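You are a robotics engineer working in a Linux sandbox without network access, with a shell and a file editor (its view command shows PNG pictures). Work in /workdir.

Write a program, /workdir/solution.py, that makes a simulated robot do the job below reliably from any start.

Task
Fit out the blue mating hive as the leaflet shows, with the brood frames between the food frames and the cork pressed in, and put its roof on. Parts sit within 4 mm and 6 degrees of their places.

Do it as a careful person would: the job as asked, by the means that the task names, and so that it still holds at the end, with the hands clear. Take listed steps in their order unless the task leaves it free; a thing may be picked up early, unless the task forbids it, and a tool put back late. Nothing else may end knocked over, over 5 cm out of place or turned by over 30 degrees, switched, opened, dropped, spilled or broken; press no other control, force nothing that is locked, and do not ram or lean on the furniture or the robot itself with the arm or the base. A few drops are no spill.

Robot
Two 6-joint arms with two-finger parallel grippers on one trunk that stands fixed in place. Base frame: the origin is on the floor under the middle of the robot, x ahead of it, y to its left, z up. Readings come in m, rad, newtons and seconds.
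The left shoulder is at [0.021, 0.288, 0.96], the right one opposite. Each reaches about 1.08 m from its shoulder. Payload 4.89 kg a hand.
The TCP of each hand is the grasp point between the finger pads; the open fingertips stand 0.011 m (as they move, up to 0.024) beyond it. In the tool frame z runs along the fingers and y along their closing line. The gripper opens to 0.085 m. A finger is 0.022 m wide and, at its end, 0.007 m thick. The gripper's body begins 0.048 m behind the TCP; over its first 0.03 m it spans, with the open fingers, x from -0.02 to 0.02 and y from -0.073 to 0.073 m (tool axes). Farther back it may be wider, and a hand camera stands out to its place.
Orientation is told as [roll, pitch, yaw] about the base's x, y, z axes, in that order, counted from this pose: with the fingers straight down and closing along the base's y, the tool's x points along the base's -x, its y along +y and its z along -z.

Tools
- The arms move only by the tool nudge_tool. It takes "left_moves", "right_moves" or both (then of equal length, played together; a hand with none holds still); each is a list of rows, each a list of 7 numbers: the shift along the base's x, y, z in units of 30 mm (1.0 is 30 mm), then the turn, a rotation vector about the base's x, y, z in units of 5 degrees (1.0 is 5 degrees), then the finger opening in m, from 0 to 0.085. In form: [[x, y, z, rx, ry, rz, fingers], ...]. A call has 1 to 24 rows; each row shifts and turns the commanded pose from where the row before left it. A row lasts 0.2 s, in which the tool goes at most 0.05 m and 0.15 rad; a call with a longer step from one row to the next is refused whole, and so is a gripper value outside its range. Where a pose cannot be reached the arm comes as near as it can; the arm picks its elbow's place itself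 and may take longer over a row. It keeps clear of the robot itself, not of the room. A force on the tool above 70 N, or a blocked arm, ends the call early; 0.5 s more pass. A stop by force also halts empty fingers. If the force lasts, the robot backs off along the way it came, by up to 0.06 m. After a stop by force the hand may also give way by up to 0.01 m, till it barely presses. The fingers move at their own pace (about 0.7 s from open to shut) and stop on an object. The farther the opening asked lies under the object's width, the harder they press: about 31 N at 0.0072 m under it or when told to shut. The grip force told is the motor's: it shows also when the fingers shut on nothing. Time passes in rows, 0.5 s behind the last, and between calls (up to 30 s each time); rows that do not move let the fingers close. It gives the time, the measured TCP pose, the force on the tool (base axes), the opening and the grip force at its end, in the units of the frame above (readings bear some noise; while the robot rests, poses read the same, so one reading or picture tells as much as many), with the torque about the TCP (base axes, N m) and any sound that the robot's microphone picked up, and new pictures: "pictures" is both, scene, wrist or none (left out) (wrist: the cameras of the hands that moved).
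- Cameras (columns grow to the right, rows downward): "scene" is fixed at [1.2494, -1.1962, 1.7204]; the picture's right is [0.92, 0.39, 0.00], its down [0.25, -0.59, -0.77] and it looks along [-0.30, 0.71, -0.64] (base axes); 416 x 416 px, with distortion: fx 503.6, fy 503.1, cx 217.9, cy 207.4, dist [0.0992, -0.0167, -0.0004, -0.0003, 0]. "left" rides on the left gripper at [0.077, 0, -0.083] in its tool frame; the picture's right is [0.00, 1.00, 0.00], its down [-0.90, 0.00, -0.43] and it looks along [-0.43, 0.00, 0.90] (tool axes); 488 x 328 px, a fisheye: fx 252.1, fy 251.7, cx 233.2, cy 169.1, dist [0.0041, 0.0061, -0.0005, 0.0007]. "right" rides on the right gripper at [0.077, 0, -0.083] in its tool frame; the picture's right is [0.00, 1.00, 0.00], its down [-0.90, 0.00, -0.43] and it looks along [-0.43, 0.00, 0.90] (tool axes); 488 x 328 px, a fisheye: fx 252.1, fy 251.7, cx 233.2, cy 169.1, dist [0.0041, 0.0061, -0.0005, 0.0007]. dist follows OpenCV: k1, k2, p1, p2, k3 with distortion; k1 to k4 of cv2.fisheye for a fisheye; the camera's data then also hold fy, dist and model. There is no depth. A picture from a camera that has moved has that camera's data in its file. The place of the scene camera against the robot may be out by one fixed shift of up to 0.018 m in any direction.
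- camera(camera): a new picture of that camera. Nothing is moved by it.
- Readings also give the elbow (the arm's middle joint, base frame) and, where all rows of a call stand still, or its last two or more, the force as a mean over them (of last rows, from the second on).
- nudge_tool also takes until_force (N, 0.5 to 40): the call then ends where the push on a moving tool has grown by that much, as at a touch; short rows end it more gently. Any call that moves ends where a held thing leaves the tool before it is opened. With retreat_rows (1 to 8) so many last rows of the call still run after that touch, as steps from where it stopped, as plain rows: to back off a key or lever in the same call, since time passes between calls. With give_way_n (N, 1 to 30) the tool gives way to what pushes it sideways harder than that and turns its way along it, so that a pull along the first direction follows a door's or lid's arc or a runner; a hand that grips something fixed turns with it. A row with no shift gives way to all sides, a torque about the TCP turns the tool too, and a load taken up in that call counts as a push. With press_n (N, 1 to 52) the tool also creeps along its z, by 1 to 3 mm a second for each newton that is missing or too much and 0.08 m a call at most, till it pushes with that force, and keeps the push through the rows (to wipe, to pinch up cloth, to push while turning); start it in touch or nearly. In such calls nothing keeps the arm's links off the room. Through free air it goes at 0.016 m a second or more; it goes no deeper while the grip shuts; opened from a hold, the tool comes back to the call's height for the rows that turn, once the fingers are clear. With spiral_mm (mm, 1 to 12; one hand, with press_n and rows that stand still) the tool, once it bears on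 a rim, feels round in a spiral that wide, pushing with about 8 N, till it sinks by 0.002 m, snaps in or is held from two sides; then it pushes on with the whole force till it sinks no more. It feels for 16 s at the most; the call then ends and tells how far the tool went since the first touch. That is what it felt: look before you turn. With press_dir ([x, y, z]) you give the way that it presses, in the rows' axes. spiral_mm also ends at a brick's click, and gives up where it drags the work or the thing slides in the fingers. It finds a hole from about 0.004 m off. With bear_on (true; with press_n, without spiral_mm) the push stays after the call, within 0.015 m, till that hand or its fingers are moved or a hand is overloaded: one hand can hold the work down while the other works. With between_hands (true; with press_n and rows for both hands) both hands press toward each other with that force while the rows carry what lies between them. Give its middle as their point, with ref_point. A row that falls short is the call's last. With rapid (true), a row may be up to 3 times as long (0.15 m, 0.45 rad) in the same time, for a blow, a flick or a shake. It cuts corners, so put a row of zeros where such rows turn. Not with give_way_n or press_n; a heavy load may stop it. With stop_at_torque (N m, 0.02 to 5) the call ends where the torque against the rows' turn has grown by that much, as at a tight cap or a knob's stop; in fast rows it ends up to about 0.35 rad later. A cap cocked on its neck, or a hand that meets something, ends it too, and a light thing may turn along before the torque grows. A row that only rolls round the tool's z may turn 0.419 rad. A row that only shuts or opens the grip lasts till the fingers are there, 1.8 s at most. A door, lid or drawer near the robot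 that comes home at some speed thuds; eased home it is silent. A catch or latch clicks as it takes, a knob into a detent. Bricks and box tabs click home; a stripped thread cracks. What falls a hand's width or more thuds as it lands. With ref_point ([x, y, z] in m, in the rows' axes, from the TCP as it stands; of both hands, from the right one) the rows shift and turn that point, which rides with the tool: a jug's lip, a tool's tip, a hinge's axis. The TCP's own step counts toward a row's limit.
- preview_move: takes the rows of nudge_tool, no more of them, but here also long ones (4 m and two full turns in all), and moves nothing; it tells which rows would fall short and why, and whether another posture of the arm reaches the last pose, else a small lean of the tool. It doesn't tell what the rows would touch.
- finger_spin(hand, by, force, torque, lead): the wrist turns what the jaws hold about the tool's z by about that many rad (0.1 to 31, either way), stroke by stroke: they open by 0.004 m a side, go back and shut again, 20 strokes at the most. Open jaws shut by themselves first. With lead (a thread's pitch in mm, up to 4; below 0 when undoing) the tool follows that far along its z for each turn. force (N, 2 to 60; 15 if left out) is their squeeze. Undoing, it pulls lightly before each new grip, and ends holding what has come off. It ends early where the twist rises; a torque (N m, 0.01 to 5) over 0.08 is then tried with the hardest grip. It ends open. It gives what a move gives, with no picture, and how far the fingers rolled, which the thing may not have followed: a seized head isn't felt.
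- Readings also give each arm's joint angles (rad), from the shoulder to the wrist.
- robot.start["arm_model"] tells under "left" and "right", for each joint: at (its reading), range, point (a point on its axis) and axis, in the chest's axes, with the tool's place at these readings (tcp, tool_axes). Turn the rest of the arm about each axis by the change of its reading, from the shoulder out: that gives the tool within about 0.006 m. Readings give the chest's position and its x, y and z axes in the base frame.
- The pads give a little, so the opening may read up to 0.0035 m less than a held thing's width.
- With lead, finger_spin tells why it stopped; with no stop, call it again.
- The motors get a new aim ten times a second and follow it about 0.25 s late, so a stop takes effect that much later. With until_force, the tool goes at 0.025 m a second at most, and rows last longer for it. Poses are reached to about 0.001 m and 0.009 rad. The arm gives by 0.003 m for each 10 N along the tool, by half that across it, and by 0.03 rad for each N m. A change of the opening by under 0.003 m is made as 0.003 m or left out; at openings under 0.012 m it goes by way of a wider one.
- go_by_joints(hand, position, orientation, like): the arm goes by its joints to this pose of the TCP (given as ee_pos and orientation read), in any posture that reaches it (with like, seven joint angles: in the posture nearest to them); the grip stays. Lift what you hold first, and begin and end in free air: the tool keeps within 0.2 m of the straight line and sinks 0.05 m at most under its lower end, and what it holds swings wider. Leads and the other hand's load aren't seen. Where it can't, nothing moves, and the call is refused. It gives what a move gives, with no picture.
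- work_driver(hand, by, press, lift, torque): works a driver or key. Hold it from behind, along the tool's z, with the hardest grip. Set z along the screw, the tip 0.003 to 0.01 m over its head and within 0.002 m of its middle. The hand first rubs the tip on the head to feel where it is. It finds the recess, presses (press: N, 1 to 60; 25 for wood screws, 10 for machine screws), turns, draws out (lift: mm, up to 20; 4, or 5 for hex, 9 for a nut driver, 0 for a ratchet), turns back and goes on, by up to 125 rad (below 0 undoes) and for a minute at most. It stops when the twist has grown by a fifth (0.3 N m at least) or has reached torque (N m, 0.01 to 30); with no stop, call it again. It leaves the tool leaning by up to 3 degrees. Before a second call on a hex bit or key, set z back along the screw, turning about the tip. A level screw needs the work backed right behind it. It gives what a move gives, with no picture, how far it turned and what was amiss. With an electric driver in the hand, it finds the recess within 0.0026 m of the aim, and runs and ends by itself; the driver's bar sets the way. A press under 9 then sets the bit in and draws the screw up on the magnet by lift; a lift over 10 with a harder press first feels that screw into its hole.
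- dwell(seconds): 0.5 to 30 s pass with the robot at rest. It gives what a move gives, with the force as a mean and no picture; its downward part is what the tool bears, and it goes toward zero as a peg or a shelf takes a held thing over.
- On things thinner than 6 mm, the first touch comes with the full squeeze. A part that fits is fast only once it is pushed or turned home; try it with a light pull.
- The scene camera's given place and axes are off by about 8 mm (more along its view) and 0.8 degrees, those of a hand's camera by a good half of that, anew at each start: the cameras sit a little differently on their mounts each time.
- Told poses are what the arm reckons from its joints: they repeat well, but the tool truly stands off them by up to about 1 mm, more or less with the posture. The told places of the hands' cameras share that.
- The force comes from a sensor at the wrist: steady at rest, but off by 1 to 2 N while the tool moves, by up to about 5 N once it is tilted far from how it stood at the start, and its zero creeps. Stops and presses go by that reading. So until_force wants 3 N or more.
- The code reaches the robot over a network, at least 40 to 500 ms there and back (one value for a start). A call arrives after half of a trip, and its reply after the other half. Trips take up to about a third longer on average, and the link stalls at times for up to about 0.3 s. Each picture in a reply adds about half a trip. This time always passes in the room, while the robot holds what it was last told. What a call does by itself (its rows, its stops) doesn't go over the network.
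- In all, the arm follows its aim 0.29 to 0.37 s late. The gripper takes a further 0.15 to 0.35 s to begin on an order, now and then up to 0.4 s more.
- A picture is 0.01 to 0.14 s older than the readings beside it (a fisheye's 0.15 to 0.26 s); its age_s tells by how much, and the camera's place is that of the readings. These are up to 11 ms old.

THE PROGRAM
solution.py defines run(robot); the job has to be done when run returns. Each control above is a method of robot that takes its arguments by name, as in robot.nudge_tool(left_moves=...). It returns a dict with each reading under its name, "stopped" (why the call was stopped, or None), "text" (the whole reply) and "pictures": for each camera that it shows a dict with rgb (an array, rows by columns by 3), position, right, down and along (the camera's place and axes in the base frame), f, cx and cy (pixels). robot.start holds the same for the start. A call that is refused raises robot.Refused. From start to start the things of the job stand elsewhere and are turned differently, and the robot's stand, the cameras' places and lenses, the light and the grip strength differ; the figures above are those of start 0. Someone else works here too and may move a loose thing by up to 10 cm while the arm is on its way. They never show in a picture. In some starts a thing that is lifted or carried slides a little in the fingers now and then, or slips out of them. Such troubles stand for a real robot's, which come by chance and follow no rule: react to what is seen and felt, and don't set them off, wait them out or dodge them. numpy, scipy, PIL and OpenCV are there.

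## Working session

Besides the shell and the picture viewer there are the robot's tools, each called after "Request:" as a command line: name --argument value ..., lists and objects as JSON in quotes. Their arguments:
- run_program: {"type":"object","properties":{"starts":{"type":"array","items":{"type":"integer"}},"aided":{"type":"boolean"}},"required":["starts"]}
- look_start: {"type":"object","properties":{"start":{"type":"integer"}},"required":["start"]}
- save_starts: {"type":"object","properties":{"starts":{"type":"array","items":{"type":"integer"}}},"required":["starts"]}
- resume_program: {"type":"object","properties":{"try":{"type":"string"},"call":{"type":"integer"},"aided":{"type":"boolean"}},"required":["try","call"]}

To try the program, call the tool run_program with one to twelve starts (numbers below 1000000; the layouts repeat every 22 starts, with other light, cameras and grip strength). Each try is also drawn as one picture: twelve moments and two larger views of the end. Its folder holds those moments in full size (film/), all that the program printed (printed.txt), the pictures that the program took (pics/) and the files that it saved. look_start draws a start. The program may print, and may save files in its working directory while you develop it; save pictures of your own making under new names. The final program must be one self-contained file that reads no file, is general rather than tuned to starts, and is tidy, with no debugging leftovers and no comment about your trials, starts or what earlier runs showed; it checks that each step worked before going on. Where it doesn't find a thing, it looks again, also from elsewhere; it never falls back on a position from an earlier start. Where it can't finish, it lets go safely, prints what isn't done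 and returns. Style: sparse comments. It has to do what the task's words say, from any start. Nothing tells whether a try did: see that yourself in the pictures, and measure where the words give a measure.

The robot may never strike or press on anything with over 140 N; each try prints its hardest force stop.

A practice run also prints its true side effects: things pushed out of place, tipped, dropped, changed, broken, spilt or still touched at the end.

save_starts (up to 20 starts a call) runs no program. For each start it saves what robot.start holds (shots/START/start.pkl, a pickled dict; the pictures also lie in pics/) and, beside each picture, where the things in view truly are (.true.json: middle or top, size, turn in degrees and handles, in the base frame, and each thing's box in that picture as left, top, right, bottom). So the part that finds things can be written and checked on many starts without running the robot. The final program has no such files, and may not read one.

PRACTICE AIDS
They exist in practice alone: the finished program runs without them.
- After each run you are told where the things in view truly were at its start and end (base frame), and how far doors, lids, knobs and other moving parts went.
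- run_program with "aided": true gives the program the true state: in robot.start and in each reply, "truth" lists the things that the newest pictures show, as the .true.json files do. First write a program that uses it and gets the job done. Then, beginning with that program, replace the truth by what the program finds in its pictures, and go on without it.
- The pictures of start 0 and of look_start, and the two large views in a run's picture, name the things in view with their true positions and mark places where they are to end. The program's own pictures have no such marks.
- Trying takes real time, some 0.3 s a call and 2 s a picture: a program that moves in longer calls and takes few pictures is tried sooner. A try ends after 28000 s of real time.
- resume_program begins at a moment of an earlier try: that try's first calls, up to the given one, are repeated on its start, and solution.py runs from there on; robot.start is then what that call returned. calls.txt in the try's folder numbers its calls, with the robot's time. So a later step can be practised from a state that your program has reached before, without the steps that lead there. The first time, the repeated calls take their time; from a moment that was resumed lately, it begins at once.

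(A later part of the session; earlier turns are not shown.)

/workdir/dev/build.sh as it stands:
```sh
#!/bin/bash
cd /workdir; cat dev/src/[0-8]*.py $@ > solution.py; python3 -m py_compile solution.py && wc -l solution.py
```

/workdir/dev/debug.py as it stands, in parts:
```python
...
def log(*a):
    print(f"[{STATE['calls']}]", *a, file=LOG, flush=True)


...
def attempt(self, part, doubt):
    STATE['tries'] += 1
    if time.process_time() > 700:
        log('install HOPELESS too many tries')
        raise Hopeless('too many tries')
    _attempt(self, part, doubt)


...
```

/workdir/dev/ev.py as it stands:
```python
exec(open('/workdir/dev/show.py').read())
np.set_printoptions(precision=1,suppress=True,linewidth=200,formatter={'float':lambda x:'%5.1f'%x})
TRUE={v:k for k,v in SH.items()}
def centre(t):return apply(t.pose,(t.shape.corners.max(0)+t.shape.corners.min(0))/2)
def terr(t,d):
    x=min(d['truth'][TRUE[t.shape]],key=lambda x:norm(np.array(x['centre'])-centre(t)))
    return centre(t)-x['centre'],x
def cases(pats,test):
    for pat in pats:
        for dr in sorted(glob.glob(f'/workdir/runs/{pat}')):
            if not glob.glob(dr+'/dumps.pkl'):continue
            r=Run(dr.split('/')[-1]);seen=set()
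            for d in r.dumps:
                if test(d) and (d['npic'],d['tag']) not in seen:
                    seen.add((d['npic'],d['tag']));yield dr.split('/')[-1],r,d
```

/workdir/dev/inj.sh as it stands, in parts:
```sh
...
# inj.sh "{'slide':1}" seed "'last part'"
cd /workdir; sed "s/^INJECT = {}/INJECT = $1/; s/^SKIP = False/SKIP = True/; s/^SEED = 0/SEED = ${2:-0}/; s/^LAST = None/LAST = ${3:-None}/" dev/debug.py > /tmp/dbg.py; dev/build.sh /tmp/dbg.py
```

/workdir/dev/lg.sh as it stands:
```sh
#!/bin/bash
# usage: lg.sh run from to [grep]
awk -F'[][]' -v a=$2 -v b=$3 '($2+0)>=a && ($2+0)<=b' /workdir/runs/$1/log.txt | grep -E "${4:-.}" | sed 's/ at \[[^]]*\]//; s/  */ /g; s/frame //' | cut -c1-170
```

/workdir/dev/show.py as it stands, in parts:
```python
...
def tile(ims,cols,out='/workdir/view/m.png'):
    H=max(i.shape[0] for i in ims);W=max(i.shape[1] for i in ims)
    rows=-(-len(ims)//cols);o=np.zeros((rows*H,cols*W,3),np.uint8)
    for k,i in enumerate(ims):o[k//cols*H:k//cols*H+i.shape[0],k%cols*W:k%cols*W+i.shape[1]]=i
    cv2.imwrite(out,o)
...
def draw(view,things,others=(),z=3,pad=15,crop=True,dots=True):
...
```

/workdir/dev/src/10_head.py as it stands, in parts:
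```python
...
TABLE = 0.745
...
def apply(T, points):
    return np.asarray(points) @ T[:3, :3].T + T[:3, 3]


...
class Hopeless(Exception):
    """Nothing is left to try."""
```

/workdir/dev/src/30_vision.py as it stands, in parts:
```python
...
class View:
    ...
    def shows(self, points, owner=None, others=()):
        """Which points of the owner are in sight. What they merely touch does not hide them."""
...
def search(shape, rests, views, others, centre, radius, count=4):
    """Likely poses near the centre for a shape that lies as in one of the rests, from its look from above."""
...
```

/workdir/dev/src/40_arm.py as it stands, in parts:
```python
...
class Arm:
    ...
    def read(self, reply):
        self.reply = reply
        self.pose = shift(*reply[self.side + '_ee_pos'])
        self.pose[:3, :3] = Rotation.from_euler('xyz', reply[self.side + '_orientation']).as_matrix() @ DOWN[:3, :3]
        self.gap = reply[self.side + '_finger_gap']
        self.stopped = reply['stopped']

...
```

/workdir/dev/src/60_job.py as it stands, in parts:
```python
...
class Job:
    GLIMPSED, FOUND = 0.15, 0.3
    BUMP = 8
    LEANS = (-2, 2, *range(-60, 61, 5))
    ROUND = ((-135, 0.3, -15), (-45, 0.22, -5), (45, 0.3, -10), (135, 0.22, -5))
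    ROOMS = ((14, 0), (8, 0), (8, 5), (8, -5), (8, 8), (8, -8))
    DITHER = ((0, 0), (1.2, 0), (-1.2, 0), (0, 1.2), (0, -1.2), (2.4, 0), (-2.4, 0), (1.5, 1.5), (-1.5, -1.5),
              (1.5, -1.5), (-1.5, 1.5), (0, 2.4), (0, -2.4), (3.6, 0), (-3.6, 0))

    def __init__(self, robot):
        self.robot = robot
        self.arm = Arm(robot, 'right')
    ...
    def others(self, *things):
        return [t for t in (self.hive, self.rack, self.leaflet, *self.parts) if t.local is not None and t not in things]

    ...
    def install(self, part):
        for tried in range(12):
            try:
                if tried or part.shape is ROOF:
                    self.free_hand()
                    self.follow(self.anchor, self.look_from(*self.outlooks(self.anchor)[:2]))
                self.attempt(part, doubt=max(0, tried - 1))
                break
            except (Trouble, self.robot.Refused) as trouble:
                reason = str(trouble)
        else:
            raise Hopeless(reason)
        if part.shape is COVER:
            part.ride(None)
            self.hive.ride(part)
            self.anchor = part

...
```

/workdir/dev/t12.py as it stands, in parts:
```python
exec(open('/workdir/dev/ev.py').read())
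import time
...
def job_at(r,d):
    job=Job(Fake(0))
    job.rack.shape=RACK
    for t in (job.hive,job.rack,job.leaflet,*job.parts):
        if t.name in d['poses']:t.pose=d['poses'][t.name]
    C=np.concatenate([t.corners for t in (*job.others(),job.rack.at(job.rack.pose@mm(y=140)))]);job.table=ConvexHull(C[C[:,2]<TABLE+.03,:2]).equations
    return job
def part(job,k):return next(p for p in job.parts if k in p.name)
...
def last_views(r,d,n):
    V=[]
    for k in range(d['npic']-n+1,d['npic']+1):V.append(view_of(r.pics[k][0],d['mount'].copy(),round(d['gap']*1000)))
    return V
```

```bash
cd /workdir; d=$(ls runs | tail -1); echo $d; dev/lg.sh $d 0 400 | grep -v "match hive\|match rack" | head -70
```

```text
041_start206
[0] keys []
[1] match first brood False score 0.03 yaw -45.9 tilt 0.3 | err [ 34.4 -92.9 -68.4] dyaw 1.1 truetilt 42
[4] rummage first brood r0.2 n3 22s 
[4] 0.47 True yaw -45.4 tilt 144.5 | err [ -93.4 -250.1 -55.9] dyaw 1.6 truetilt 42 
[4] 0.43 True yaw -5.1 tilt 123.1 | err [ -92.9 -246.1 -49.1] dyaw 41.9 truetilt 42
[9] rummage first brood r0.03 n4 21s 
[9] 0.21 True yaw -28.3 tilt 143.2 | err [-109. -241.8 -59.7] dyaw 18.7 truetilt 42 
[9] 0.20 True yaw 137.1 tilt 151.1 | err [-120.7 -265.5 -69.2] dyaw 4.1 truetilt 42
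[13] rummage first brood r0.03 n4 29s 
[13] 0.39 True yaw 133.8 tilt 41.7 | err [ 0.8 -0.1 -0.2] dyaw 0.8 truetilt 42 
[13] 0.38 True yaw 133.9 tilt 41.7 | err [ 0.3 -0.5 0.5] dyaw 0.9 truetilt 42
[13] found first brood True yaw 133.8 tilt 41.7 | err [ 0.8 -0.1 -0.2] dyaw 0.8 truetilt 42
[13] plan first brood w 30 grasp yaw 0 lean 30 tip [-1.5 0. 14.4] seat yaw 180 way [14.2 14. 22.4] 0.4s
[15] match first brood True score 0.53 yaw 133.5 tilt 39.8 | err [-1.7 0.5 -5.3] dyaw 0.5 truetilt 42
[15] match first brood True score 0.39 yaw 134.2 tilt 41.9 | err [ 0.5 0.5 -0.4] dyaw 1.2 truetilt 42
[20] fetched first brood True gap 29.9
[21] hold score 0.51 gap 29.9 slip [-0.9 0. 0.3] [ 0.4 0.2 -0.4] 0.4s yaw 133.5 tilt 0.3 | err [ 0.6 -0.6 -0.4] dyaw 0.5 truetilt 0
[24] hold score 0.53 gap 29.9 slip [-0.4 0.2 0.5] [ 0.4 0.3 -0.4] 0.4s yaw 132.9 tilt 0.2 | err [ 0.3 -0.2 -1.2] dyaw -0.1 truetilt 0
[27] lower stopped True part-seat [ 0.4 0.2 -1.3] force [-0.7 2.1 1.2]
[30] match first brood True score 0.47 yaw 132.9 tilt 0.6 | err [-0.2 0. 0.3] dyaw -0.1 truetilt 0
[30] SEATED first brood 0.8 [-0.2 -0.3 -0.2]
[30] cpu 76.132833681
```

```bash
cd /workdir; python3 - <<'E'
import sys
sys.path.insert(0,'/workdir/dev'); from ed import sub
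sub('60',("""        for tried in range(12):
            try:
""","""        deadline = self.arm.reply['time_s'] + self.PATIENCE
        for tried in itertools.count():
            try:
"""),
("""                reason = str(trouble)
        else:
            raise Hopeless(reason)
""","""                if tried >= self.TRIES or self.arm.reply['time_s'] > deadline:
                    raise Hopeless(trouble) from None
"""),
("    BUMP = 8\n","    TRIES, PATIENCE = 12, 1200\n    BUMP = 8\n"))
sub('debug.py',("time.process_time() > 700","time.process_time() > 900"))
E
cat dev/inj.sh; python3 - <<'E'
import glob,re,collections
C=collections.Counter();n=0;ns=0
for f in sorted(glob.glob('/workdir/runs/0[123]*/log.txt')):
    t=open(f).read()
    if 'INJECT' in t or 'fetched' not in t:continue
    n+=1;last=None;k=0
    for l in t.split('\n'):
        if m:=re.search(r'fetched (.*) True',l):last=m[1]
        if 'held thing left' in l or 'left the fingers' in l and 'attempt' in l:C[last]+=1;k=1
    ns+=k
print(n,ns,C)
E
```

```text
#!/bin/bash
# inj.sh "{'slide':1}" seed "'last part'"
cd /workdir; sed "s/^INJECT = {}/INJECT = $1/; s/^SKIP = False/SKIP = True/; s/^SEED = 0/SEED = ${2:-0}/; s/^LAST = None/LAST = ${3:-None}/" dev/debug.py > /tmp/dbg.py; dev/build.sh /tmp/dbg.py
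101 23 Counter({'first food frame': 6, 'second brood frame': 5, 'first brood frame': 5, 'feeder': 4, 'queen excluder': 3, 'second food frame': 3, 'entrance slide': 1, 'cork': 1, 'feeder lid': 1, 'inner cover': 1, 'queen cell holder': 1})
```

```bash
cd /workdir; cp -r dev/src dev/old/src_042; dev/inj.sh "{'frame':.3,'excluder':.3,'feeder':.15,'slide':.08,'cork':.08,'holder':.08,'cover':.05,'roof':.05}" 5
```

```text
1772 solution.py
```

Request:
run_program --starts '[213,214,215,216,217,218,219,220,221,222,223,224]' --aided true

```text
start 213: the program ran to its end; ended at 897 s after 307 calls; force stops 0; side effects: none; picture: runs/042_start213/film.png
truly, at the start (base frame, m): hive body middle [0.817, -0.305, 0.809], turned -24.0 degrees; frame feeder middle [0.686, -0.184, 0.813], turned -45.0 degrees; queen excluder middle [0.653, -0.151, 0.811], turned -45.0 degrees; food frame middle [0.546, -0.044, 0.814], turned -45.0 degrees; brood frame middle [0.601, -0.099, 0.814], turned -45.0 degrees; brood frame middle [0.629, -0.126, 0.814], turned -45.0 degrees; food frame middle [0.573, -0.071, 0.814], turned -45.0 degrees; feeder lid middle [0.512, -0.29, 0.762], turned -39.0 degrees; entrance slide middle [0.504, -0.2, 0.786], turned -45.0 degrees; inner cover middle [0.889, -0.618, 0.765], turned -51.0 degrees; queen cell holder middle [0.422, -0.083, 0.761], turned -87.0 degrees; hive roof middle [1.018, -0.514, 0.782], turned -51.0 degrees; vent cork middle [0.474, -0.12, 0.762], turned -45.0 degrees; frame rack middle [0.58, -0.155, 0.795], turned -45.0 degrees
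truly, at the end (base frame, m): hive body middle [0.817, -0.305, 0.809], turned -24.0 degrees; frame feeder middle [0.759, -0.264, 0.817], turned -25.0 degrees; queen excluder middle [0.783, -0.276, 0.815], turned -24.0 degrees; food frame middle [0.888, -0.323, 0.818], turned -24.0 degrees; brood frame middle [0.86, -0.31, 0.818], turned -24.0 degrees; brood frame middle [0.832, -0.298, 0.818], turned -24.0 degrees; food frame middle [0.804, -0.284, 0.818], turned -24.0 degrees; feeder lid middle [0.759, -0.264, 0.856], turned -25.0 degrees; entrance slide middle [0.795, -0.356, 0.788], turned -24.0 degrees; inner cover middle [0.823, -0.293, 0.881], turned -24.0 degrees; queen cell holder middle [0.888, -0.287, 0.875], turned -111.0 degrees; hive roof middle [0.824, -0.293, 0.892], turned 156.0 degrees; vent cork middle [0.768, -0.268, 0.882], turned -67.0 degrees; frame rack middle [0.58, -0.155, 0.795], turned -45.0 degrees

start 214: the program ran to its end; ended at 1727 s after 486 calls; force stops 0; side effects: none; picture: runs/042_start214/film.png
truly, at the start (base frame, m): hive body middle [0.786, -0.298, 0.809], turned 112.0 degrees; frame feeder middle [0.721, -0.078, 0.813], turned -45.0 degrees; queen excluder middle [0.689, -0.045, 0.811], turned -45.0 degrees; food frame middle [0.581, 0.062, 0.814], turned -45.0 degrees; brood frame middle [0.636, 0.007, 0.814], turned -45.0 degrees; brood frame middle [0.664, -0.02, 0.814], turned -45.0 degrees; food frame middle [0.609, 0.035, 0.814], turned -45.0 degrees; feeder lid middle [0.622, -0.167, 0.764], turned 68.0 degrees; entrance slide middle [0.54, -0.094, 0.786], turned -45.0 degrees; inner cover middle [1.017, -0.582, 0.765], turned -34.0 degrees; queen cell holder middle [0.541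, -0.184, 0.761], turned 154.0 degrees; hive roof middle [1.073, -0.389, 0.782], turned -43.0 degrees; vent cork middle [0.509, -0.014, 0.762], turned -45.0 degrees; frame rack middle [0.615, -0.049, 0.795], turned -45.0 degrees
truly, at the end (base frame, m): hive body middle [0.781, -0.299, 0.809], turned 115.0 degrees; frame feeder middle [0.799, -0.367, 0.817], turned 115.0 degrees; queen excluder middle [0.787, -0.344, 0.815], turned 115.0 degrees; food frame middle [0.74, -0.239, 0.818], turned -66.0 degrees; brood frame middle [0.752, -0.268, 0.818], turned 115.0 degrees; brood frame middle [0.765, -0.296, 0.818], turned 115.0 degrees; food frame middle [0.778, -0.324, 0.818], turned 114.0 degrees; feeder lid middle [0.799, -0.368, 0.856], turned -65.0 degrees; entrance slide middle [0.832, -0.276, 0.788], turned 116.0 degrees; inner cover middle [0.77, -0.304, 0.881], turned 115.0 degrees; queen cell holder middle [0.717, -0.267, 0.875], turned 16.0 degrees; hive roof middle [0.77, -0.303, 0.892], turned -65.0 degrees; vent cork middle [0.795, -0.358, 0.882], turned 81.0 degrees; frame rack middle [0.617, -0.049, 0.795], turned -45.0 degrees

start 215: the program ran to its end; ended at 2241 s after 423 calls; force stops 0; side effects: none; picture: runs/042_start215/film.png
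truly, at the start (base frame, m): hive body middle [0.747, -0.303, 0.809], turned 32.0 degrees; frame feeder middle [0.686, -0.113, 0.813], turned -45.0 degrees; queen excluder middle [0.653, -0.08, 0.811], turned -45.0 degrees; food frame middle [0.546, 0.027, 0.814], turned -45.0 degrees; brood frame middle [0.601, -0.028, 0.814], turned -45.0 degrees; brood frame middle [0.629, -0.056, 0.814], turned -45.0 degrees; food frame middle [0.573, -0.001, 0.814], turned -45.0 degrees; feeder lid middle [0.515, -0.215, 0.763], turned -53.0 degrees; entrance slide middle [0.504, -0.129, 0.786], turned -45.0 degrees; inner cover middle [0.882, -0.564, 0.765], turned 136.0 degrees; queen cell holder middle [0.693, 0.014, 0.761], turned -128.0 degrees; hive roof middle [1.04, -0.441, 0.782], turned -46.0 degrees; vent cork middle [0.474, -0.049, 0.762], turned -45.0 degrees; frame rack middle [0.58, -0.085, 0.795], turned -45.0 degrees
truly, at the end (base frame, m): hive body middle [0.747, -0.303, 0.809], turned 32.0 degrees; frame feeder middle [0.681, -0.328, 0.817], turned -148.0 degrees; queen excluder middle [0.704, -0.315, 0.815], turned 31.0 degrees; food frame middle [0.546, 0.027, 0.814], turned -45.0 degrees; brood frame middle [0.728, -0.134, 0.761], turned 120.0 degrees; brood frame middle [0.749, -0.288, 0.818], turned 32.0 degrees; food frame middle [0.574, 0.0, 0.814], turned -45.0 degrees; feeder lid middle [0.681, -0.328, 0.856], turned 32.0 degrees; entrance slide middle [0.776, -0.351, 0.788], turned -149.0 degrees; inner cover middle [0.882, -0.564, 0.765], turned 136.0 degrees; queen cell holder middle [0.693, 0.014, 0.761], turned -128.0 degrees; hive roof middle [1.04, -0.441, 0.782], turned -46.0 degrees; vent cork middle [0.474, -0.049, 0.762], turned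 -45.0 degrees; frame rack middle [0.58, -0.084, 0.795], turned -45.0 degrees
Stopped: the second brood frame was not gripped. Not fitted: second brood frame, first food frame, second food frame, inner cover, queen cell holder, cork, roof.

start 216: the program ran to its end; ended at 713 s after 265 calls; force stops 0; side effects: none; picture: runs/042_start216/film.png
truly, at the start (base frame, m): hive body middle [0.803, -0.426, 0.809], turned -26.0 degrees; frame feeder middle [0.721, -0.219, 0.813], turned -45.0 degrees; queen excluder middle [0.689, -0.187, 0.811], turned -45.0 degrees; food frame middle [0.581, -0.079, 0.814], turned -45.0 degrees; brood frame middle [0.636, -0.134, 0.814], turned -45.0 degrees; brood frame middle [0.664, -0.162, 0.814], turned -45.0 degrees; food frame middle [0.609, -0.107, 0.814], turned -45.0 degrees; feeder lid middle [0.6, -0.334, 0.764], turned 117.0 degrees; entrance slide middle [0.54, -0.235, 0.786], turned -45.0 degrees; inner cover middle [0.967, -0.671, 0.765], turned -41.0 degrees; queen cell holder middle [0.66, -0.025, 0.761], turned 102.0 degrees; hive roof middle [1.075, -0.546, 0.782], turned -41.0 degrees; vent cork middle [0.509, -0.136, 0.762], turned 150.0 degrees; frame rack middle [0.615, -0.191, 0.795], turned -45.0 degrees
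truly, at the end (base frame, m): hive body middle [0.803, -0.426, 0.809], turned -26.0 degrees; frame feeder middle [0.746, -0.384, 0.817], turned -26.0 degrees; queen excluder middle [0.771, -0.395, 0.815], turned -26.0 degrees; food frame middle [0.873, -0.447, 0.818], turned -26.0 degrees; brood frame middle [0.818, -0.418, 0.818], turned -26.0 degrees; brood frame middle [0.846, -0.432, 0.818], turned -26.0 degrees; food frame middle [0.79, -0.406, 0.818], turned -26.0 degrees; feeder lid middle [0.747, -0.383, 0.856], turned -25.0 degrees; entrance slide middle [0.779, -0.476, 0.788], turned -26.0 degrees; inner cover middle [0.81, -0.414, 0.881], turned -26.0 degrees; queen cell holder middle [0.874, -0.41, 0.875], turned 77.0 degrees; hive roof middle [0.81, -0.414, 0.892], turned -26.0 degrees; vent cork middle [0.756, -0.387, 0.882], turned 123.0 degrees; frame rack middle [0.615, -0.191, 0.795], turned -45.0 degrees

start 217: the program ran to its end; ended at 1389 s after 241 calls; force stops 0; side effects: none; picture: runs/042_start217/film.png
truly, at the start (base frame, m): hive body middle [0.82, -0.333, 0.809], turned 33.0 degrees; frame feeder middle [0.719, -0.166, 0.813], turned -45.0 degrees; queen excluder middle [0.687, -0.133, 0.811], turned -45.0 degrees; food frame middle [0.58, -0.025, 0.814], turned -45.0 degrees; brood frame middle [0.635, -0.08, 0.814], turned -45.0 degrees; brood frame middle [0.662, -0.108, 0.814], turned -45.0 degrees; food frame middle [0.607, -0.052, 0.814], turned -45.0 degrees; feeder lid middle [0.603, -0.298, 0.764], turned -86.0 degrees; entrance slide middle [0.537, -0.181, 0.786], turned -45.0 degrees; inner cover middle [0.95, -0.583, 0.765], turned -47.0 degrees; queen cell holder middle [0.785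, -0.091, 0.761], turned -107.0 degrees; hive roof middle [1.084, -0.481, 0.782], turned -41.0 degrees; vent cork middle [0.502, -0.112, 0.762], turned 93.0 degrees; frame rack middle [0.613, -0.137, 0.795], turned -45.0 degrees
truly, at the end (base frame, m): hive body middle [0.909, -0.208, 0.809], turned 38.0 degrees; frame feeder middle [0.846, -0.241, 0.817], turned 38.0 degrees; queen excluder middle [0.762, -0.157, 0.755], turned 127.0 degrees; food frame middle [0.568, -0.013, 0.814], turned -40.0 degrees; brood frame middle [0.627, -0.063, 0.814], turned -41.0 degrees; brood frame middle [0.657, -0.088, 0.814], turned -41.0 degrees; food frame middle [0.598, -0.038, 0.814], turned -41.0 degrees; feeder lid middle [0.847, -0.241, 0.856], turned 38.0 degrees; entrance slide middle [0.944, -0.252, 0.788], turned 39.0 degrees; inner cover middle [0.95, -0.583, 0.765], turned -47.0 degrees; queen cell holder middle [0.785, -0.091, 0.761], turned -107.0 degrees; hive roof middle [1.084, -0.481, 0.782], turned -41.0 degrees; vent cork middle [0.497, -0.106, 0.762], turned 98.0 degrees; frame rack middle [0.61, -0.12, 0.795], turned -40.0 degrees
Stopped: no grip reaches the queen excluder. Not fitted: queen excluder, first brood frame, second brood frame, first food frame, second food frame, inner cover, queen cell holder, cork, roof.

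start 218: the program ran to its end; ended at 1094 s after 342 calls; force stops 0; side effects: none; picture: runs/042_start218/film.png
truly, at the start (base frame, m): hive body middle [0.81, -0.406, 0.809], turned 27.0 degrees; frame feeder middle [0.681, -0.19, 0.813], turned -43.0 degrees; queen excluder middle [0.647, -0.158, 0.811], turned -43.0 degrees; food frame middle [0.536, -0.055, 0.814], turned -43.0 degrees; brood frame middle [0.593, -0.108, 0.814], turned -43.0 degrees; brood frame middle [0.622, -0.134, 0.814], turned -43.0 degrees; food frame middle [0.565, -0.081, 0.814], turned -43.0 degrees; feeder lid middle [0.6, -0.27, 0.764], turned 138.0 degrees; entrance slide middle [0.5, -0.212, 0.786], turned -43.0 degrees; inner cover middle [0.932, -0.643, 0.765], turned 132.0 degrees; queen cell holder middle [0.562, -0.216, 0.769], turned 61.0 degrees; hive roof middle [1.093, -0.55, 0.782], turned -57.0 degrees; vent cork middle [0.467, -0.133, 0.762], turned -43.0 degrees; frame rack middle [0.574, -0.165, 0.795], turned -43.0 degrees; yellow t-shirt middle [0.866, 0.199, 0.777], its own corners (two of the hem, then the upper outer ends) [[0.845, 0.172, 0.747], [0.877, 0.186, 0.746], [0.97, 0.182, 0.746], [0.78, 0.251, 0.75]], the middle of its top edge [0.88, 0.245, 0.747], 19% lying open
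truly, at the end (base frame, m): hive body middle [0.808, -0.406, 0.809], turned 27.0 degrees; frame feeder middle [0.741, -0.427, 0.817], turned 27.0 degrees; queen excluder middle [0.764, -0.415, 0.815], turned 27.0 degrees; food frame middle [0.866, -0.361, 0.818], turned 27.0 degrees; brood frame middle [0.838, -0.376, 0.818], turned 27.0 degrees; brood frame middle [0.811, -0.391, 0.818], turned 27.0 degrees; food frame middle [0.783, -0.405, 0.818], turned 27.0 degrees; feeder lid middle [0.74, -0.427, 0.856], turned 27.0 degrees; entrance slide middle [0.834, -0.455, 0.788], turned 27.0 degrees; inner cover middle [0.802, -0.394, 0.881], turned 27.0 degrees; queen cell holder middle [0.837, -0.34, 0.875], turned 89.0 degrees; hive roof middle [0.801, -0.393, 0.892], turned 27.0 degrees; vent cork middle [0.748, -0.422, 0.882], turned -16.0 degrees; frame rack middle [0.574, -0.165, 0.795], turned -43.0 degrees

start 219: the program ran to its end; ended at 1986 s after 346 calls; force stops 0; side effects: hv brood0 on the floor; picture: runs/042_start219/film.png
truly, at the start (base frame, m): hive body middle [0.846, -0.29, 0.809], turned 29.0 degrees; frame feeder middle [0.675, -0.11, 0.813], turned -42.0 degrees; queen excluder middle [0.641, -0.08, 0.811], turned -42.0 degrees; food frame middle [0.527, 0.022, 0.814], turned -42.0 degrees; brood frame middle [0.586, -0.03, 0.814], turned -42.0 degrees; brood frame middle [0.615, -0.056, 0.814], turned -42.0 degrees; food frame middle [0.556, -0.004, 0.814], turned -42.0 degrees; feeder lid middle [0.569, -0.181, 0.764], turned -38.0 degrees; entrance slide middle [0.494, -0.137, 0.786], turned -42.0 degrees; inner cover middle [0.938, -0.594, 0.765], turned -51.0 degrees; queen cell holder middle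 [0.666, 0.038, 0.761], turned -143.0 degrees; hive roof middle [1.059, -0.466, 0.782], turned -53.0 degrees; vent cork middle [0.46, -0.059, 0.762], turned -42.0 degrees; frame rack middle [0.567, -0.088, 0.795], turned -42.0 degrees
truly, at the end (base frame, m): hive body middle [0.844, -0.291, 0.809], turned 30.0 degrees; frame feeder middle [0.777, -0.315, 0.817], turned 30.0 degrees; queen excluder middle [0.8, -0.301, 0.815], turned 30.0 degrees; food frame middle [0.527, 0.022, 0.814], turned -42.0 degrees; brood frame middle [0.089, -1.044, 0.01], turned -41.0 degrees; brood frame middle [0.846, -0.276, 0.818], turned 30.0 degrees; food frame middle [0.556, -0.004, 0.814], turned -42.0 degrees; feeder lid middle [0.777, -0.315, 0.856], turned 31.0 degrees; entrance slide middle [0.872, -0.34, 0.788], turned 30.0 degrees; inner cover middle [0.938, -0.594, 0.765], turned -51.0 degrees; queen cell holder middle [0.666, 0.038, 0.761], turned -143.0 degrees; hive roof middle [1.059, -0.466, 0.782], turned -53.0 degrees; vent cork middle [0.46, -0.059, 0.762], turned -42.0 degrees; frame rack middle [0.567, -0.088, 0.795], turned -42.0 degrees
Stopped: the second brood frame was not gripped. Not fitted: second brood frame, first food frame, second food frame, inner cover, queen cell holder, cork, roof.

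start 220: the program ran to its end; ended at 1002 s after 343 calls; force stops 0; side effects: none; picture: runs/042_start220/film.png
truly, at the start (base frame, m): hive body middle [0.867, -0.251, 0.809], turned 109.0 degrees; frame feeder middle [0.721, -0.078, 0.813], turned -45.0 degrees; queen excluder middle [0.689, -0.045, 0.811], turned -45.0 degrees; food frame middle [0.581, 0.062, 0.814], turned -45.0 degrees; brood frame middle [0.636, 0.007, 0.814], turned -45.0 degrees; brood frame middle [0.664, -0.02, 0.814], turned -45.0 degrees; food frame middle [0.609, 0.035, 0.814], turned -45.0 degrees; feeder lid middle [0.643, -0.207, 0.763], turned -22.0 degrees; entrance slide middle [0.54, -0.094, 0.786], turned -45.0 degrees; inner cover middle [0.978, -0.548, 0.765], turned -48.0 degrees; queen cell holder middle [0.45, -0.058, 0.769], turned -98.0 degrees; hive roof middle [1.101, -0.437, 0.782], turned -48.0 degrees; vent cork middle [0.509, -0.014, 0.762], turned -45.0 degrees; frame rack middle [0.615, -0.049, 0.795], turned -45.0 degrees
truly, at the end (base frame, m): hive body middle [0.867, -0.251, 0.809], turned 109.0 degrees; frame feeder middle [0.877, -0.322, 0.817], turned 108.0 degrees; queen excluder middle [0.869, -0.296, 0.815], turned 109.0 degrees; food frame middle [0.832, -0.187, 0.818], turned 109.0 degrees; brood frame middle [0.841, -0.217, 0.818], turned 109.0 degrees; brood frame middle [0.852, -0.246, 0.818], turned 109.0 degrees; food frame middle [0.86, -0.275, 0.818], turned 108.0 degrees; feeder lid middle [0.876, -0.321, 0.856], turned 108.0 degrees; entrance slide middle [0.919, -0.233, 0.788], turned 109.0 degrees; inner cover middle [0.854, -0.256, 0.881], turned 109.0 degrees; queen cell holder middle [0.806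, -0.214, 0.875], turned 11.0 degrees; hive roof middle [0.854, -0.257, 0.892], turned -71.0 degrees; vent cork middle [0.874, -0.313, 0.882], turned 21.0 degrees; frame rack middle [0.615, -0.049, 0.795], turned -45.0 degrees

start 221: the program ran to its end; ended at 1379 s after 282 calls; force stops 0; side effects: none; picture: runs/042_start221/film.png
truly, at the start (base frame, m): hive body middle [0.851, -0.188, 0.809], turned 147.0 degrees; frame feeder middle [0.721, -0.078, 0.813], turned -45.0 degrees; queen excluder middle [0.689, -0.045, 0.811], turned -45.0 degrees; food frame middle [0.581, 0.062, 0.814], turned -45.0 degrees; brood frame middle [0.636, 0.007, 0.814], turned -45.0 degrees; brood frame middle [0.664, -0.02, 0.814], turned -45.0 degrees; food frame middle [0.609, 0.035, 0.814], turned -45.0 degrees; feeder lid middle [0.6, -0.199, 0.764], turned 145.0 degrees; entrance slide middle [0.54, -0.094, 0.786], turned -45.0 degrees; inner cover middle [1.065, -0.603, 0.765], turned -23.0 degrees; queen cell holder middle [0.614, -0.097, 0.769], turned 24.0 degrees; hive roof middle [1.13, -0.45, 0.782], turned -23.0 degrees; vent cork middle [0.509, -0.014, 0.762], turned -45.0 degrees; frame rack middle [0.615, -0.049, 0.795], turned -45.0 degrees
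truly, at the end (base frame, m): hive body middle [0.851, -0.188, 0.809], turned 147.0 degrees; frame feeder middle [0.902, -0.237, 0.817], turned 147.0 degrees; queen excluder middle [0.88, -0.222, 0.815], turned 147.0 degrees; food frame middle [0.581, 0.062, 0.814], turned -45.0 degrees; brood frame middle [0.809, -0.176, 0.818], turned 147.0 degrees; brood frame middle [0.836, -0.194, 0.818], turned 147.0 degrees; food frame middle [0.667, -0.01, 0.811], turned -80.0 degrees; feeder lid middle [0.902, -0.236, 0.856], turned 147.0 degrees; entrance slide middle [0.881, -0.141, 0.788], turned 147.0 degrees; inner cover middle [1.065, -0.603, 0.765], turned -23.0 degrees; queen cell holder middle [0.614, -0.097, 0.769], turned 24.0 degrees; hive roof middle [1.13, -0.45, 0.782], turned -23.0 degrees; vent cork middle [0.509, -0.014, 0.762], turned -45.0 degrees; frame rack middle [0.615, -0.049, 0.795], turned -45.0 degrees
Stopped: too many tries. Not fitted: first food frame, second food frame, inner cover, queen cell holder, cork, roof.

start 222: the program ran to its end; ended at 1432 s after 232 calls; force stops 0; side effects: none; picture: runs/042_start222/film.png
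truly, at the start (base frame, m): hive body middle [0.84, -0.268, 0.809], turned -164.0 degrees; frame feeder middle [0.686, -0.113, 0.813], turned -45.0 degrees; queen excluder middle [0.653, -0.08, 0.811], turned -45.0 degrees; food frame middle [0.546, 0.027, 0.814], turned -45.0 degrees; brood frame middle [0.601, -0.028, 0.814], turned -45.0 degrees; brood frame middle [0.629, -0.056, 0.814], turned -45.0 degrees; food frame middle [0.573, -0.001, 0.814], turned -45.0 degrees; feeder lid middle [0.546, -0.236, 0.764], turned 110.0 degrees; entrance slide middle [0.504, -0.129, 0.786], turned -45.0 degrees; inner cover middle [0.921, -0.577, 0.765], turned 115.0 degrees; queen cell holder middle [0.624, -0.172, 0.769], turned -56.0 degrees; hive roof middle [1.079, -0.476, 0.782], turned -49.0 degrees; vent cork middle [0.474, -0.049, 0.762], turned -45.0 degrees; frame rack middle [0.58, -0.085, 0.795], turned -45.0 degrees
truly, at the end (base frame, m): hive body middle [0.84, -0.27, 0.809], turned -164.0 degrees; frame feeder middle [0.911, -0.264, 0.817], turned -164.0 degrees; queen excluder middle [0.703, -0.178, 0.754], turned -68.0 degrees; food frame middle [0.545, 0.013, 0.814], turned -52.0 degrees; brood frame middle [0.593, -0.048, 0.814], turned -52.0 degrees; brood frame middle [0.618, -0.078, 0.814], turned -52.0 degrees; food frame middle [0.569, -0.017, 0.814], turned -52.0 degrees; feeder lid middle [0.911, -0.263, 0.856], turned 16.0 degrees; entrance slide middle [0.825, -0.217, 0.788], turned -164.0 degrees; inner cover middle [0.921, -0.577, 0.765], turned 115.0 degrees; queen cell holder middle [0.579, -0.19, 0.763], turned -100.0 degrees; hive roof middle [1.079, -0.476, 0.782], turned -49.0 degrees; vent cork middle [0.464, -0.054, 0.762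], turned -52.0 degrees; frame rack middle [0.566, -0.101, 0.795], turned -52.0 degrees
Stopped: no grip reaches the queen excluder. Not fitted: queen excluder, first brood frame, second brood frame, first food frame, second food frame, inner cover, queen cell holder, cork, roof.

start 223: the program ran to its end; ended at 1975 s after 518 calls; force stops 0; side effects: none; picture: runs/042_start223/film.png
truly, at the start (base frame, m): hive body middle [0.862, -0.24, 0.809], turned 157.0 degrees; frame feeder middle [0.704, -0.073, 0.813], turned -44.0 degrees; queen excluder middle [0.671, -0.041, 0.811], turned -44.0 degrees; food frame middle [0.561, 0.064, 0.814], turned -44.0 degrees; brood frame middle [0.617, 0.01, 0.814], turned -44.0 degrees; brood frame middle [0.646, -0.017, 0.814], turned -44.0 degrees; food frame middle [0.589, 0.037, 0.814], turned -44.0 degrees; feeder lid middle [0.542, -0.16, 0.764], turned -33.0 degrees; entrance slide middle [0.523, -0.094, 0.786], turned -44.0 degrees; inner cover middle [0.957, -0.573, 0.765], turned -38.0 degrees; queen cell holder middle [0.54, -0.06, 0.769], turned -168.0 degrees; hive roof middle [1.11, -0.457, 0.782], turned -49.0 degrees; vent cork middle [0.491, -0.014, 0.762], turned -44.0 degrees; frame rack middle [0.597, -0.047, 0.795], turned -44.0 degrees
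truly, at the end (base frame, m): hive body middle [0.862, -0.24, 0.809], turned 156.0 degrees; frame feeder middle [0.921, -0.279, 0.817], turned 156.0 degrees; queen excluder middle [0.896, -0.269, 0.815], turned 156.0 degrees; food frame middle [0.79, -0.223, 0.818], turned 156.0 degrees; brood frame middle [0.82, -0.235, 0.818], turned 156.0 degrees; brood frame middle [0.848, -0.248, 0.818], turned 156.0 degrees; food frame middle [0.875, -0.261, 0.818], turned 156.0 degrees; feeder lid middle [0.92, -0.278, 0.856], turned -24.0 degrees; entrance slide middle [0.884, -0.189, 0.788], turned 156.0 degrees; inner cover middle [0.857, -0.251, 0.881], turned 156.0 degrees; queen cell holder middle [0.792, -0.258, 0.875], turned 9.0 degrees; hive roof middle [0.858, -0.251, 0.892], turned -23.0 degrees; vent cork middle [0.912, -0.275, 0.882], turned 114.0 degrees; frame rack middle [0.595, -0.046, 0.795], turned -44.0 degrees

start 224: the program ran to its end; ended at 2324 s after 511 calls; force stops 0; side effects: hv roof on the floor; picture: runs/042_start224/film.png
truly, at the start (base frame, m): hive body middle [0.835, -0.276, 0.809], turned 17.0 degrees; frame feeder middle [0.724, -0.077, 0.813], turned -40.0 degrees; queen excluder middle [0.688, -0.048, 0.811], turned -40.0 degrees; food frame middle [0.571, 0.049, 0.814], turned -40.0 degrees; brood frame middle [0.631, -0.001, 0.814], turned -40.0 degrees; brood frame middle [0.662, -0.026, 0.814], turned -40.0 degrees; food frame middle [0.601, 0.024, 0.814], turned -40.0 degrees; feeder lid middle [0.633, -0.207, 0.764], turned -159.0 degrees; entrance slide middle [0.545, -0.111, 0.786], turned -40.0 degrees; inner cover middle [1.018, -0.594, 0.765], turned -36.0 degrees; queen cell holder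 middle [0.451, -0.063, 0.769], turned 89.0 degrees; hive roof middle [1.116, -0.46, 0.782], turned -36.0 degrees; vent cork middle [0.507, -0.034, 0.762], turned -40.0 degrees; frame rack middle [0.616, -0.059, 0.795], turned -40.0 degrees
truly, at the end (base frame, m): hive body middle [0.833, -0.277, 0.809], turned 17.0 degrees; frame feeder middle [0.762, -0.285, 0.817], turned 17.0 degrees; queen excluder middle [0.788, -0.277, 0.815], turned 17.0 degrees; food frame middle [0.898, -0.244, 0.818], turned 16.0 degrees; brood frame middle [0.868, -0.253, 0.818], turned 17.0 degrees; brood frame middle [0.839, -0.261, 0.818], turned 17.0 degrees; food frame middle [0.809, -0.272, 0.818], turned 17.0 degrees; feeder lid middle [0.762, -0.285, 0.856], turned -163.0 degrees; entrance slide middle [0.848, -0.33, 0.788], turned 17.0 degrees; inner cover middle [0.829, -0.265, 0.881], turned 17.0 degrees; queen cell holder middle [0.874, -0.219, 0.875], turned -156.0 degrees; hive roof middle [0.497, -0.305, 0.075], turned -110.0 degrees; vent cork middle [0.771, -0.283, 0.882], turned -24.0 degrees; frame rack middle [0.616, -0.059, 0.795], turned -39.0 degrees
Stopped: too many tries. Not fitted: roof.
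```

```bash
cd /workdir; python3 dev/sum.py 042; grep cpu runs/042*/log.txt | awk '{printf "%d ", $3}'
```

```text
042_start213 |feli INJ@52 <slip@52> |quex INJ@91 <slip@91> found@106(e1,t0) |fifofr INJ@168 <slip@168> found@183(e1,t1) DONE
042_start214 |fe INJ@35 <slip@35> found@50(e2,t0) |fibrfr INJ@132 <slip@132> found@147(e1,t73) noplan drag <nogrip first brood@153> found@164(e1,t88) noplan <arm did not get where it was sent@166> found@177(e1,t88) noplan |fibrfr -90 setdown@192 <first brood regr@192> found@200(e1,t89) |fibrfr 7 7 6 7 6 7 4 7 0 |sefofr INJ@315 <slip@315> found@333(e2,t24) |quceho INJ@381 <slip@381> found@397(e1,t0) |co INJ@423 <slip@423> found@437(e2,t0) DONE
042_start215 |ensl INJ@16 <slip@16> found@35(e1,t90) noplan |ensl -3 setdown@50 <slide regr@50> found@60(e2,t0) |fe INJ@88 <slip@88> found@104(e1,t0) |quex INJ@153 <slip@153> <queen excluder notgr@167> found@180(e1,t0) |sebrfr INJ@227 <slip@227> found@244(e2,t89) noplan <second brood notgr@252> found@263(e2,t89) noplan <second brood notgr@271> found@282(e2,t89) noplan <second brood notgr@290> found@301(e2,t89) noplan <second brood notgr@309> found@320(e2,t89) noplan <nogrip second brood@320> found@370(e2,t89) noplan <nogrip second brood@370> found@414(e2,t89) noplan <second brood notgr@422> <<second brood notgr@422>> FAILED
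042_start216 |inco 1 found@191(e1,t0) DONE
042_start217 |quex INJ@89 <slip@89> found@102(e2,t90) noplan <nogrip queen excluder@102> found@112(e2,t90) noplan <nogrip queen excluder@112> found@127(e2,t90) noplan <nogrip queen excluder@127> found@137(e2,t90) noplan <nogrip queen excluder@137> found@146(e2,t90) noplan <nogrip queen excluder@146> found@155(e2,t90) noplan <nogrip queen excluder@155> found@164(e3,t90) noplan drag <nogrip queen excluder@170> found@200(e2,t89) noplan <nogrip queen excluder@200> found@210(e2,t89) noplan <nogrip queen excluder@210> found@220(e2,t89) noplan <nogrip queen excluder@220> found@230(e2,t89) noplan <nogrip queen excluder@230> found@240(e2,t89) noplan <nogrip queen excluder@240> <<nogrip queen excluder@240>> FAILED
042_start218 |sefofr INJ@178 <slip@178> found@194(e2,t89) noplan drag <nogrip second food@200> found@210(e2,t89) noplan |sefofr -88 setdown@226 <second food regr@226> found@238(e0,t89) DONE
042_start219 |quex INJ@82 <slip@82> found@99(e2,t86) noplan |quex -93 setdown@114 <queen excluder regr@114> found@126(e1,t89) |sebrfr INJ@170 <slip@170> found@229(e268,t0) noplan <second brood gone@231> found@282(e260,t0) noplan <second brood notgr@290> found@337(e238,t0) noplan <second brood notgr@345> <<second brood notgr@345>> FAILED
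042_start220 |feli INJ@55 <slip@55> |fifofr 6 5 5 6 0 |sefofr INJ@197 <slip@197> found@212(e0,t0) |co <slip@278> found@294(e1,t0) DONE
042_start221 |feli INJ@54 <slip@54> |sebrfr <slip@123> found@139(e1,t0) |sebrfr <slip@147> found@161(e1,t0) |fifofr INJ@188 <slip@188> found@207(e0,t11) noplan <nogrip first food@207> found@223(e0,t11) noplan <nogrip first food@223> found@235(e0,t11) noplan <nogrip first food@235> found@251(e0,t11) noplan <nogrip first food@251> found@263(e1,t11) noplan <nogrip first food@263> found@278(e0,t11) noplan <nogrip first food@278> <<too many tries@281>> <<too many tries@281>> FAILED
042_start222 |quex INJ@73 <slip@73> found@91(e1,t84) noplan |quex <slip@99> found@114(e2,t84) noplan <nogrip queen excluder@114> found@127(e2,t84) noplan <nogrip queen excluder@127> found@140(e2,t84) noplan <nogrip queen excluder@140> found@153(e1,t84) noplan <nogrip queen excluder@153> found@166(e1,t84) noplan <nogrip queen excluder@166> found@179(e2,t84) noplan <nogrip queen excluder@179> found@192(e1,t84) noplan <nogrip queen excluder@192> found@205(e2,t84) noplan <nogrip queen excluder@205> found@218(e1,t84) noplan <nogrip queen excluder@218> found@231(e1,t84) noplan <nogrip queen excluder@231> <<nogrip queen excluder@231>> FAILED
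042_start223 |fe INJ@35 <slip@35> found@51(e1,t0) |feli 6 6 3 5 6 0 |quex INJ@119 <slip@119> found@134(e2,t88) noplan <queen excluder notgr@142> found@154(e2,t88) noplan <queen excluder notgr@162> found@174(e2,t88) noplan <queen excluder notgr@182> found@194(e1,t88) noplan <queen excluder notgr@202> found@214(e1,t88) noplan |quex -87 setdown@229 <queen excluder regr@229> found@240(e1,t88) |sebrfr INJ@287 <slip@287> found@305(e2,t0) |sefofr INJ@353 <slip@353> found@369(e1,t89) noplan |sefofr -81 setdown@383 <second food regr@383> found@395(e2,t89) |co 1 pT noplan drag <roof far@494> DONE
042_start224 |quex INJ@71 <slip@71> found@88(e1,t0) |sefofr INJ@172 <slip@172> found@187(e1,t86) noplan |sefofr -81 setdown@200 <second food regr@200> found@211(e2,t88) |inco INJ@242 <slip@242> found@256(e1,t0) |inco 0 found@282(e0,t180) noplan |quceho -124 setdown@298 <holder regr@298> found@311(e2,t74) |quceho INJ@319 <slip@319> OOR@322 found@334(e1,t90) noplan push <nogrip holder@345> found@356(e2,t74) |co 1 pT noplan drag <roof far@410> |ro INJ@424 <slip@424> OOR@427 found@449(e709,t88) noplan <nogrip roof@449> found@459(e874,t88) noplan drag <nogrip roof@464> found@476(e705,t88) noplan <nogrip roof@476> found@486(e872,t88) noplan drag <nogrip roof@491> found@502(e713,t88) noplan drag <roof far@508> <<too many tries@510>> <<too many tries@510>> FAILED
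131 467 901 62 590 225 874 134 947 667 567 903 
```

```bash
cd /workdir; dev/lg.sh 042_start215 244 272 | grep -v "match hive\|match rack\|^\[[0-9]*\] 0\.\|rummage" | head -20; dev/lg.sh 042_start223 134 163 | grep -v "match hive\|match rack\|^\[[0-9]*\] 0\.\|rummage" | head -20;  dev/lg.sh 042_start222 91 114 | grep -v "match hive\|match rack\|^\[[0-9]*\] 0\.\|rummage" | head; dev/lg.sh 042_start221 207 208; cat > dev/t35.py <<'E'
__name__='x';exec(open('/workdir/dev/t12.py').read())
ims=[];tops=[]
for a in sys.argv[1:]:
    n,c,k=a.split(':');r=Run(n);d=r.get(int(c),'found');job=job_at(r,d);p=part(job,k)
    V=last_views(r,d,3);v=max(V,key=lambda v:v.shows(apply(p.pose,p.shape.edges[:,:3]),p,job.others(p)).sum())
    im=draw(v,[p],job.others(p),z=2,crop=True,pad=45,dots=False);s=360/max(im.shape[:2]);ims.append(cv2.resize(im,None,fx=s,fy=s))
    im=np.full((360,360,3),255,np.uint8);o=p.middle
    for t in job.others():
        for x,y,z in apply(t.pose,t.shape.edges[:,:3]):
            cv2.circle(im,(int(180-(y-o[1])*900),int(180-(x-o[0])*900)),1,(0,0,255) if t is p else (200,0,0) if z>TABLE+.05 else (0,160,0),-1)
    tops.append(im)
tile(ims+tops,len(ims))
E
timeout 100 python3 dev/t35.py 042_start215:244:"second brood" 042_start217:102:excluder 042_start221:207:"first food" 042_start222:114:excluder
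```

```text
[244] found second brood True yaw 48.5 tilt 89.4 | err [ 2.2 0.9 -0.9] dyaw -71.5 truetilt 89
[244] plan NONE second brood 0.2s
[247] match second brood True score 0.34 yaw 46.2 tilt 92.6 | err [ 0.9 2.4 -1.4] dyaw -73.8 truetilt 89
[247] match second brood True score 0.40 yaw 48.8 tilt 89.6 | err [ 2.4 1.1 -1. ] dyaw -71.2 truetilt 89
[252] attempt TROUBLE the second brood was not gripped
[263] found second brood True yaw 48.6 tilt 89.3 | err [ 2.3 0.9 -1. ] dyaw -71.4 truetilt 89
[263] plan NONE second brood 0.2s
[266] match second brood True score 0.29 yaw 45.0 tilt 89.2 | err [1.1 2. 0.1] dyaw -75.0 truetilt 89
[266] match second brood True score 0.38 yaw 48.5 tilt 89.5 | err [ 2.2 0.8 -1.1] dyaw -71.5 truetilt 89
[271] attempt TROUBLE the second brood was not gripped
[134] found queen excluder True yaw 95.3 tilt 88.0 | err [-1.5 0.1 -0.5] dyaw -60.7 truetilt 88
[134] plan NONE queen excluder 0.3s
[137] match queen excluder True score 0.67 yaw 98.5 tilt 87.2 | err [-2.2 0.6 3.6] dyaw -57.5 truetilt 88
[137] match queen excluder True score 0.69 yaw 95.4 tilt 88.1 | err [-1.6 0.2 -0.4] dyaw -60.6 truetilt 88
[142] attempt TROUBLE the queen excluder was not gripped
[154] found queen excluder True yaw 95.3 tilt 88.0 | err [-1.5 -0.1 -0.7] dyaw -60.7 truetilt 88
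[154] plan NONE queen excluder 0.3s
[157] match queen excluder True score 0.67 yaw 98.7 tilt 89.5 | err [-2.5 0.5 1.2] dyaw -57.3 truetilt 88
[157] match queen excluder True score 0.68 yaw 95.3 tilt 88.2 | err [-1.7 0.1 -0.6] dyaw -60.7 truetilt 88
[162] attempt TROUBLE the queen excluder was not gripped
[91] found queen excluder True yaw 96.4 tilt 84.0 | err [ 0.2 1.2 -0.2] dyaw -26.6 truetilt 84
[91] plan NONE queen excluder 0.5s
[93] match queen excluder True score 0.66 yaw 96.4 tilt 84.2 | err [ 0.7 1.5 -0.1] dyaw -26.6 truetilt 84
[93] match queen excluder True score 0.66 yaw 96.4 tilt 84.1 | err [ 0.5 1.3 -0.2] dyaw -26.6 truetilt 84
[98] fetched queen excluder True gap 8.0
[99] ! stopped in row 10 (right hand): the held thing left the tool [ 1.2 -0.7 -0.4] [ 697.3 -186.5 922.4] []
[99] attempt TROUBLE it slipped out of the fingers
[114] found queen excluder True yaw 91.7 tilt 84.2 | err [0.9 1.5 0.1] dyaw -20.3 truetilt 84
[114] plan NONE queen excluder 0.6s
[114] no drag queen excluder 0 0s yaw 91.7 tilt 84.2 | err [0.9 1.5 0.1] dyaw -20.3 truetilt 84
[207] rummage first food r0.03 n4 18s 
[207] 0.45 True yaw -80.3 tilt 11.0 | err [ 0.1 -0.4 -0.5] dyaw -0.3 truetilt 11 
[207] 0.45 True yaw -80.3 tilt 11.0 | err [ 0.1 -0.4 -0.5] dyaw -0.3 truetilt 11
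[207] found first food True yaw -80.3 tilt 11.0 | err [ 0.1 -0.4 -0.5] dyaw -0.3 truetilt 11
[207] plan NONE first food 41.2s
[207] attempt TROUBLE no grip reaches the first food frame
```

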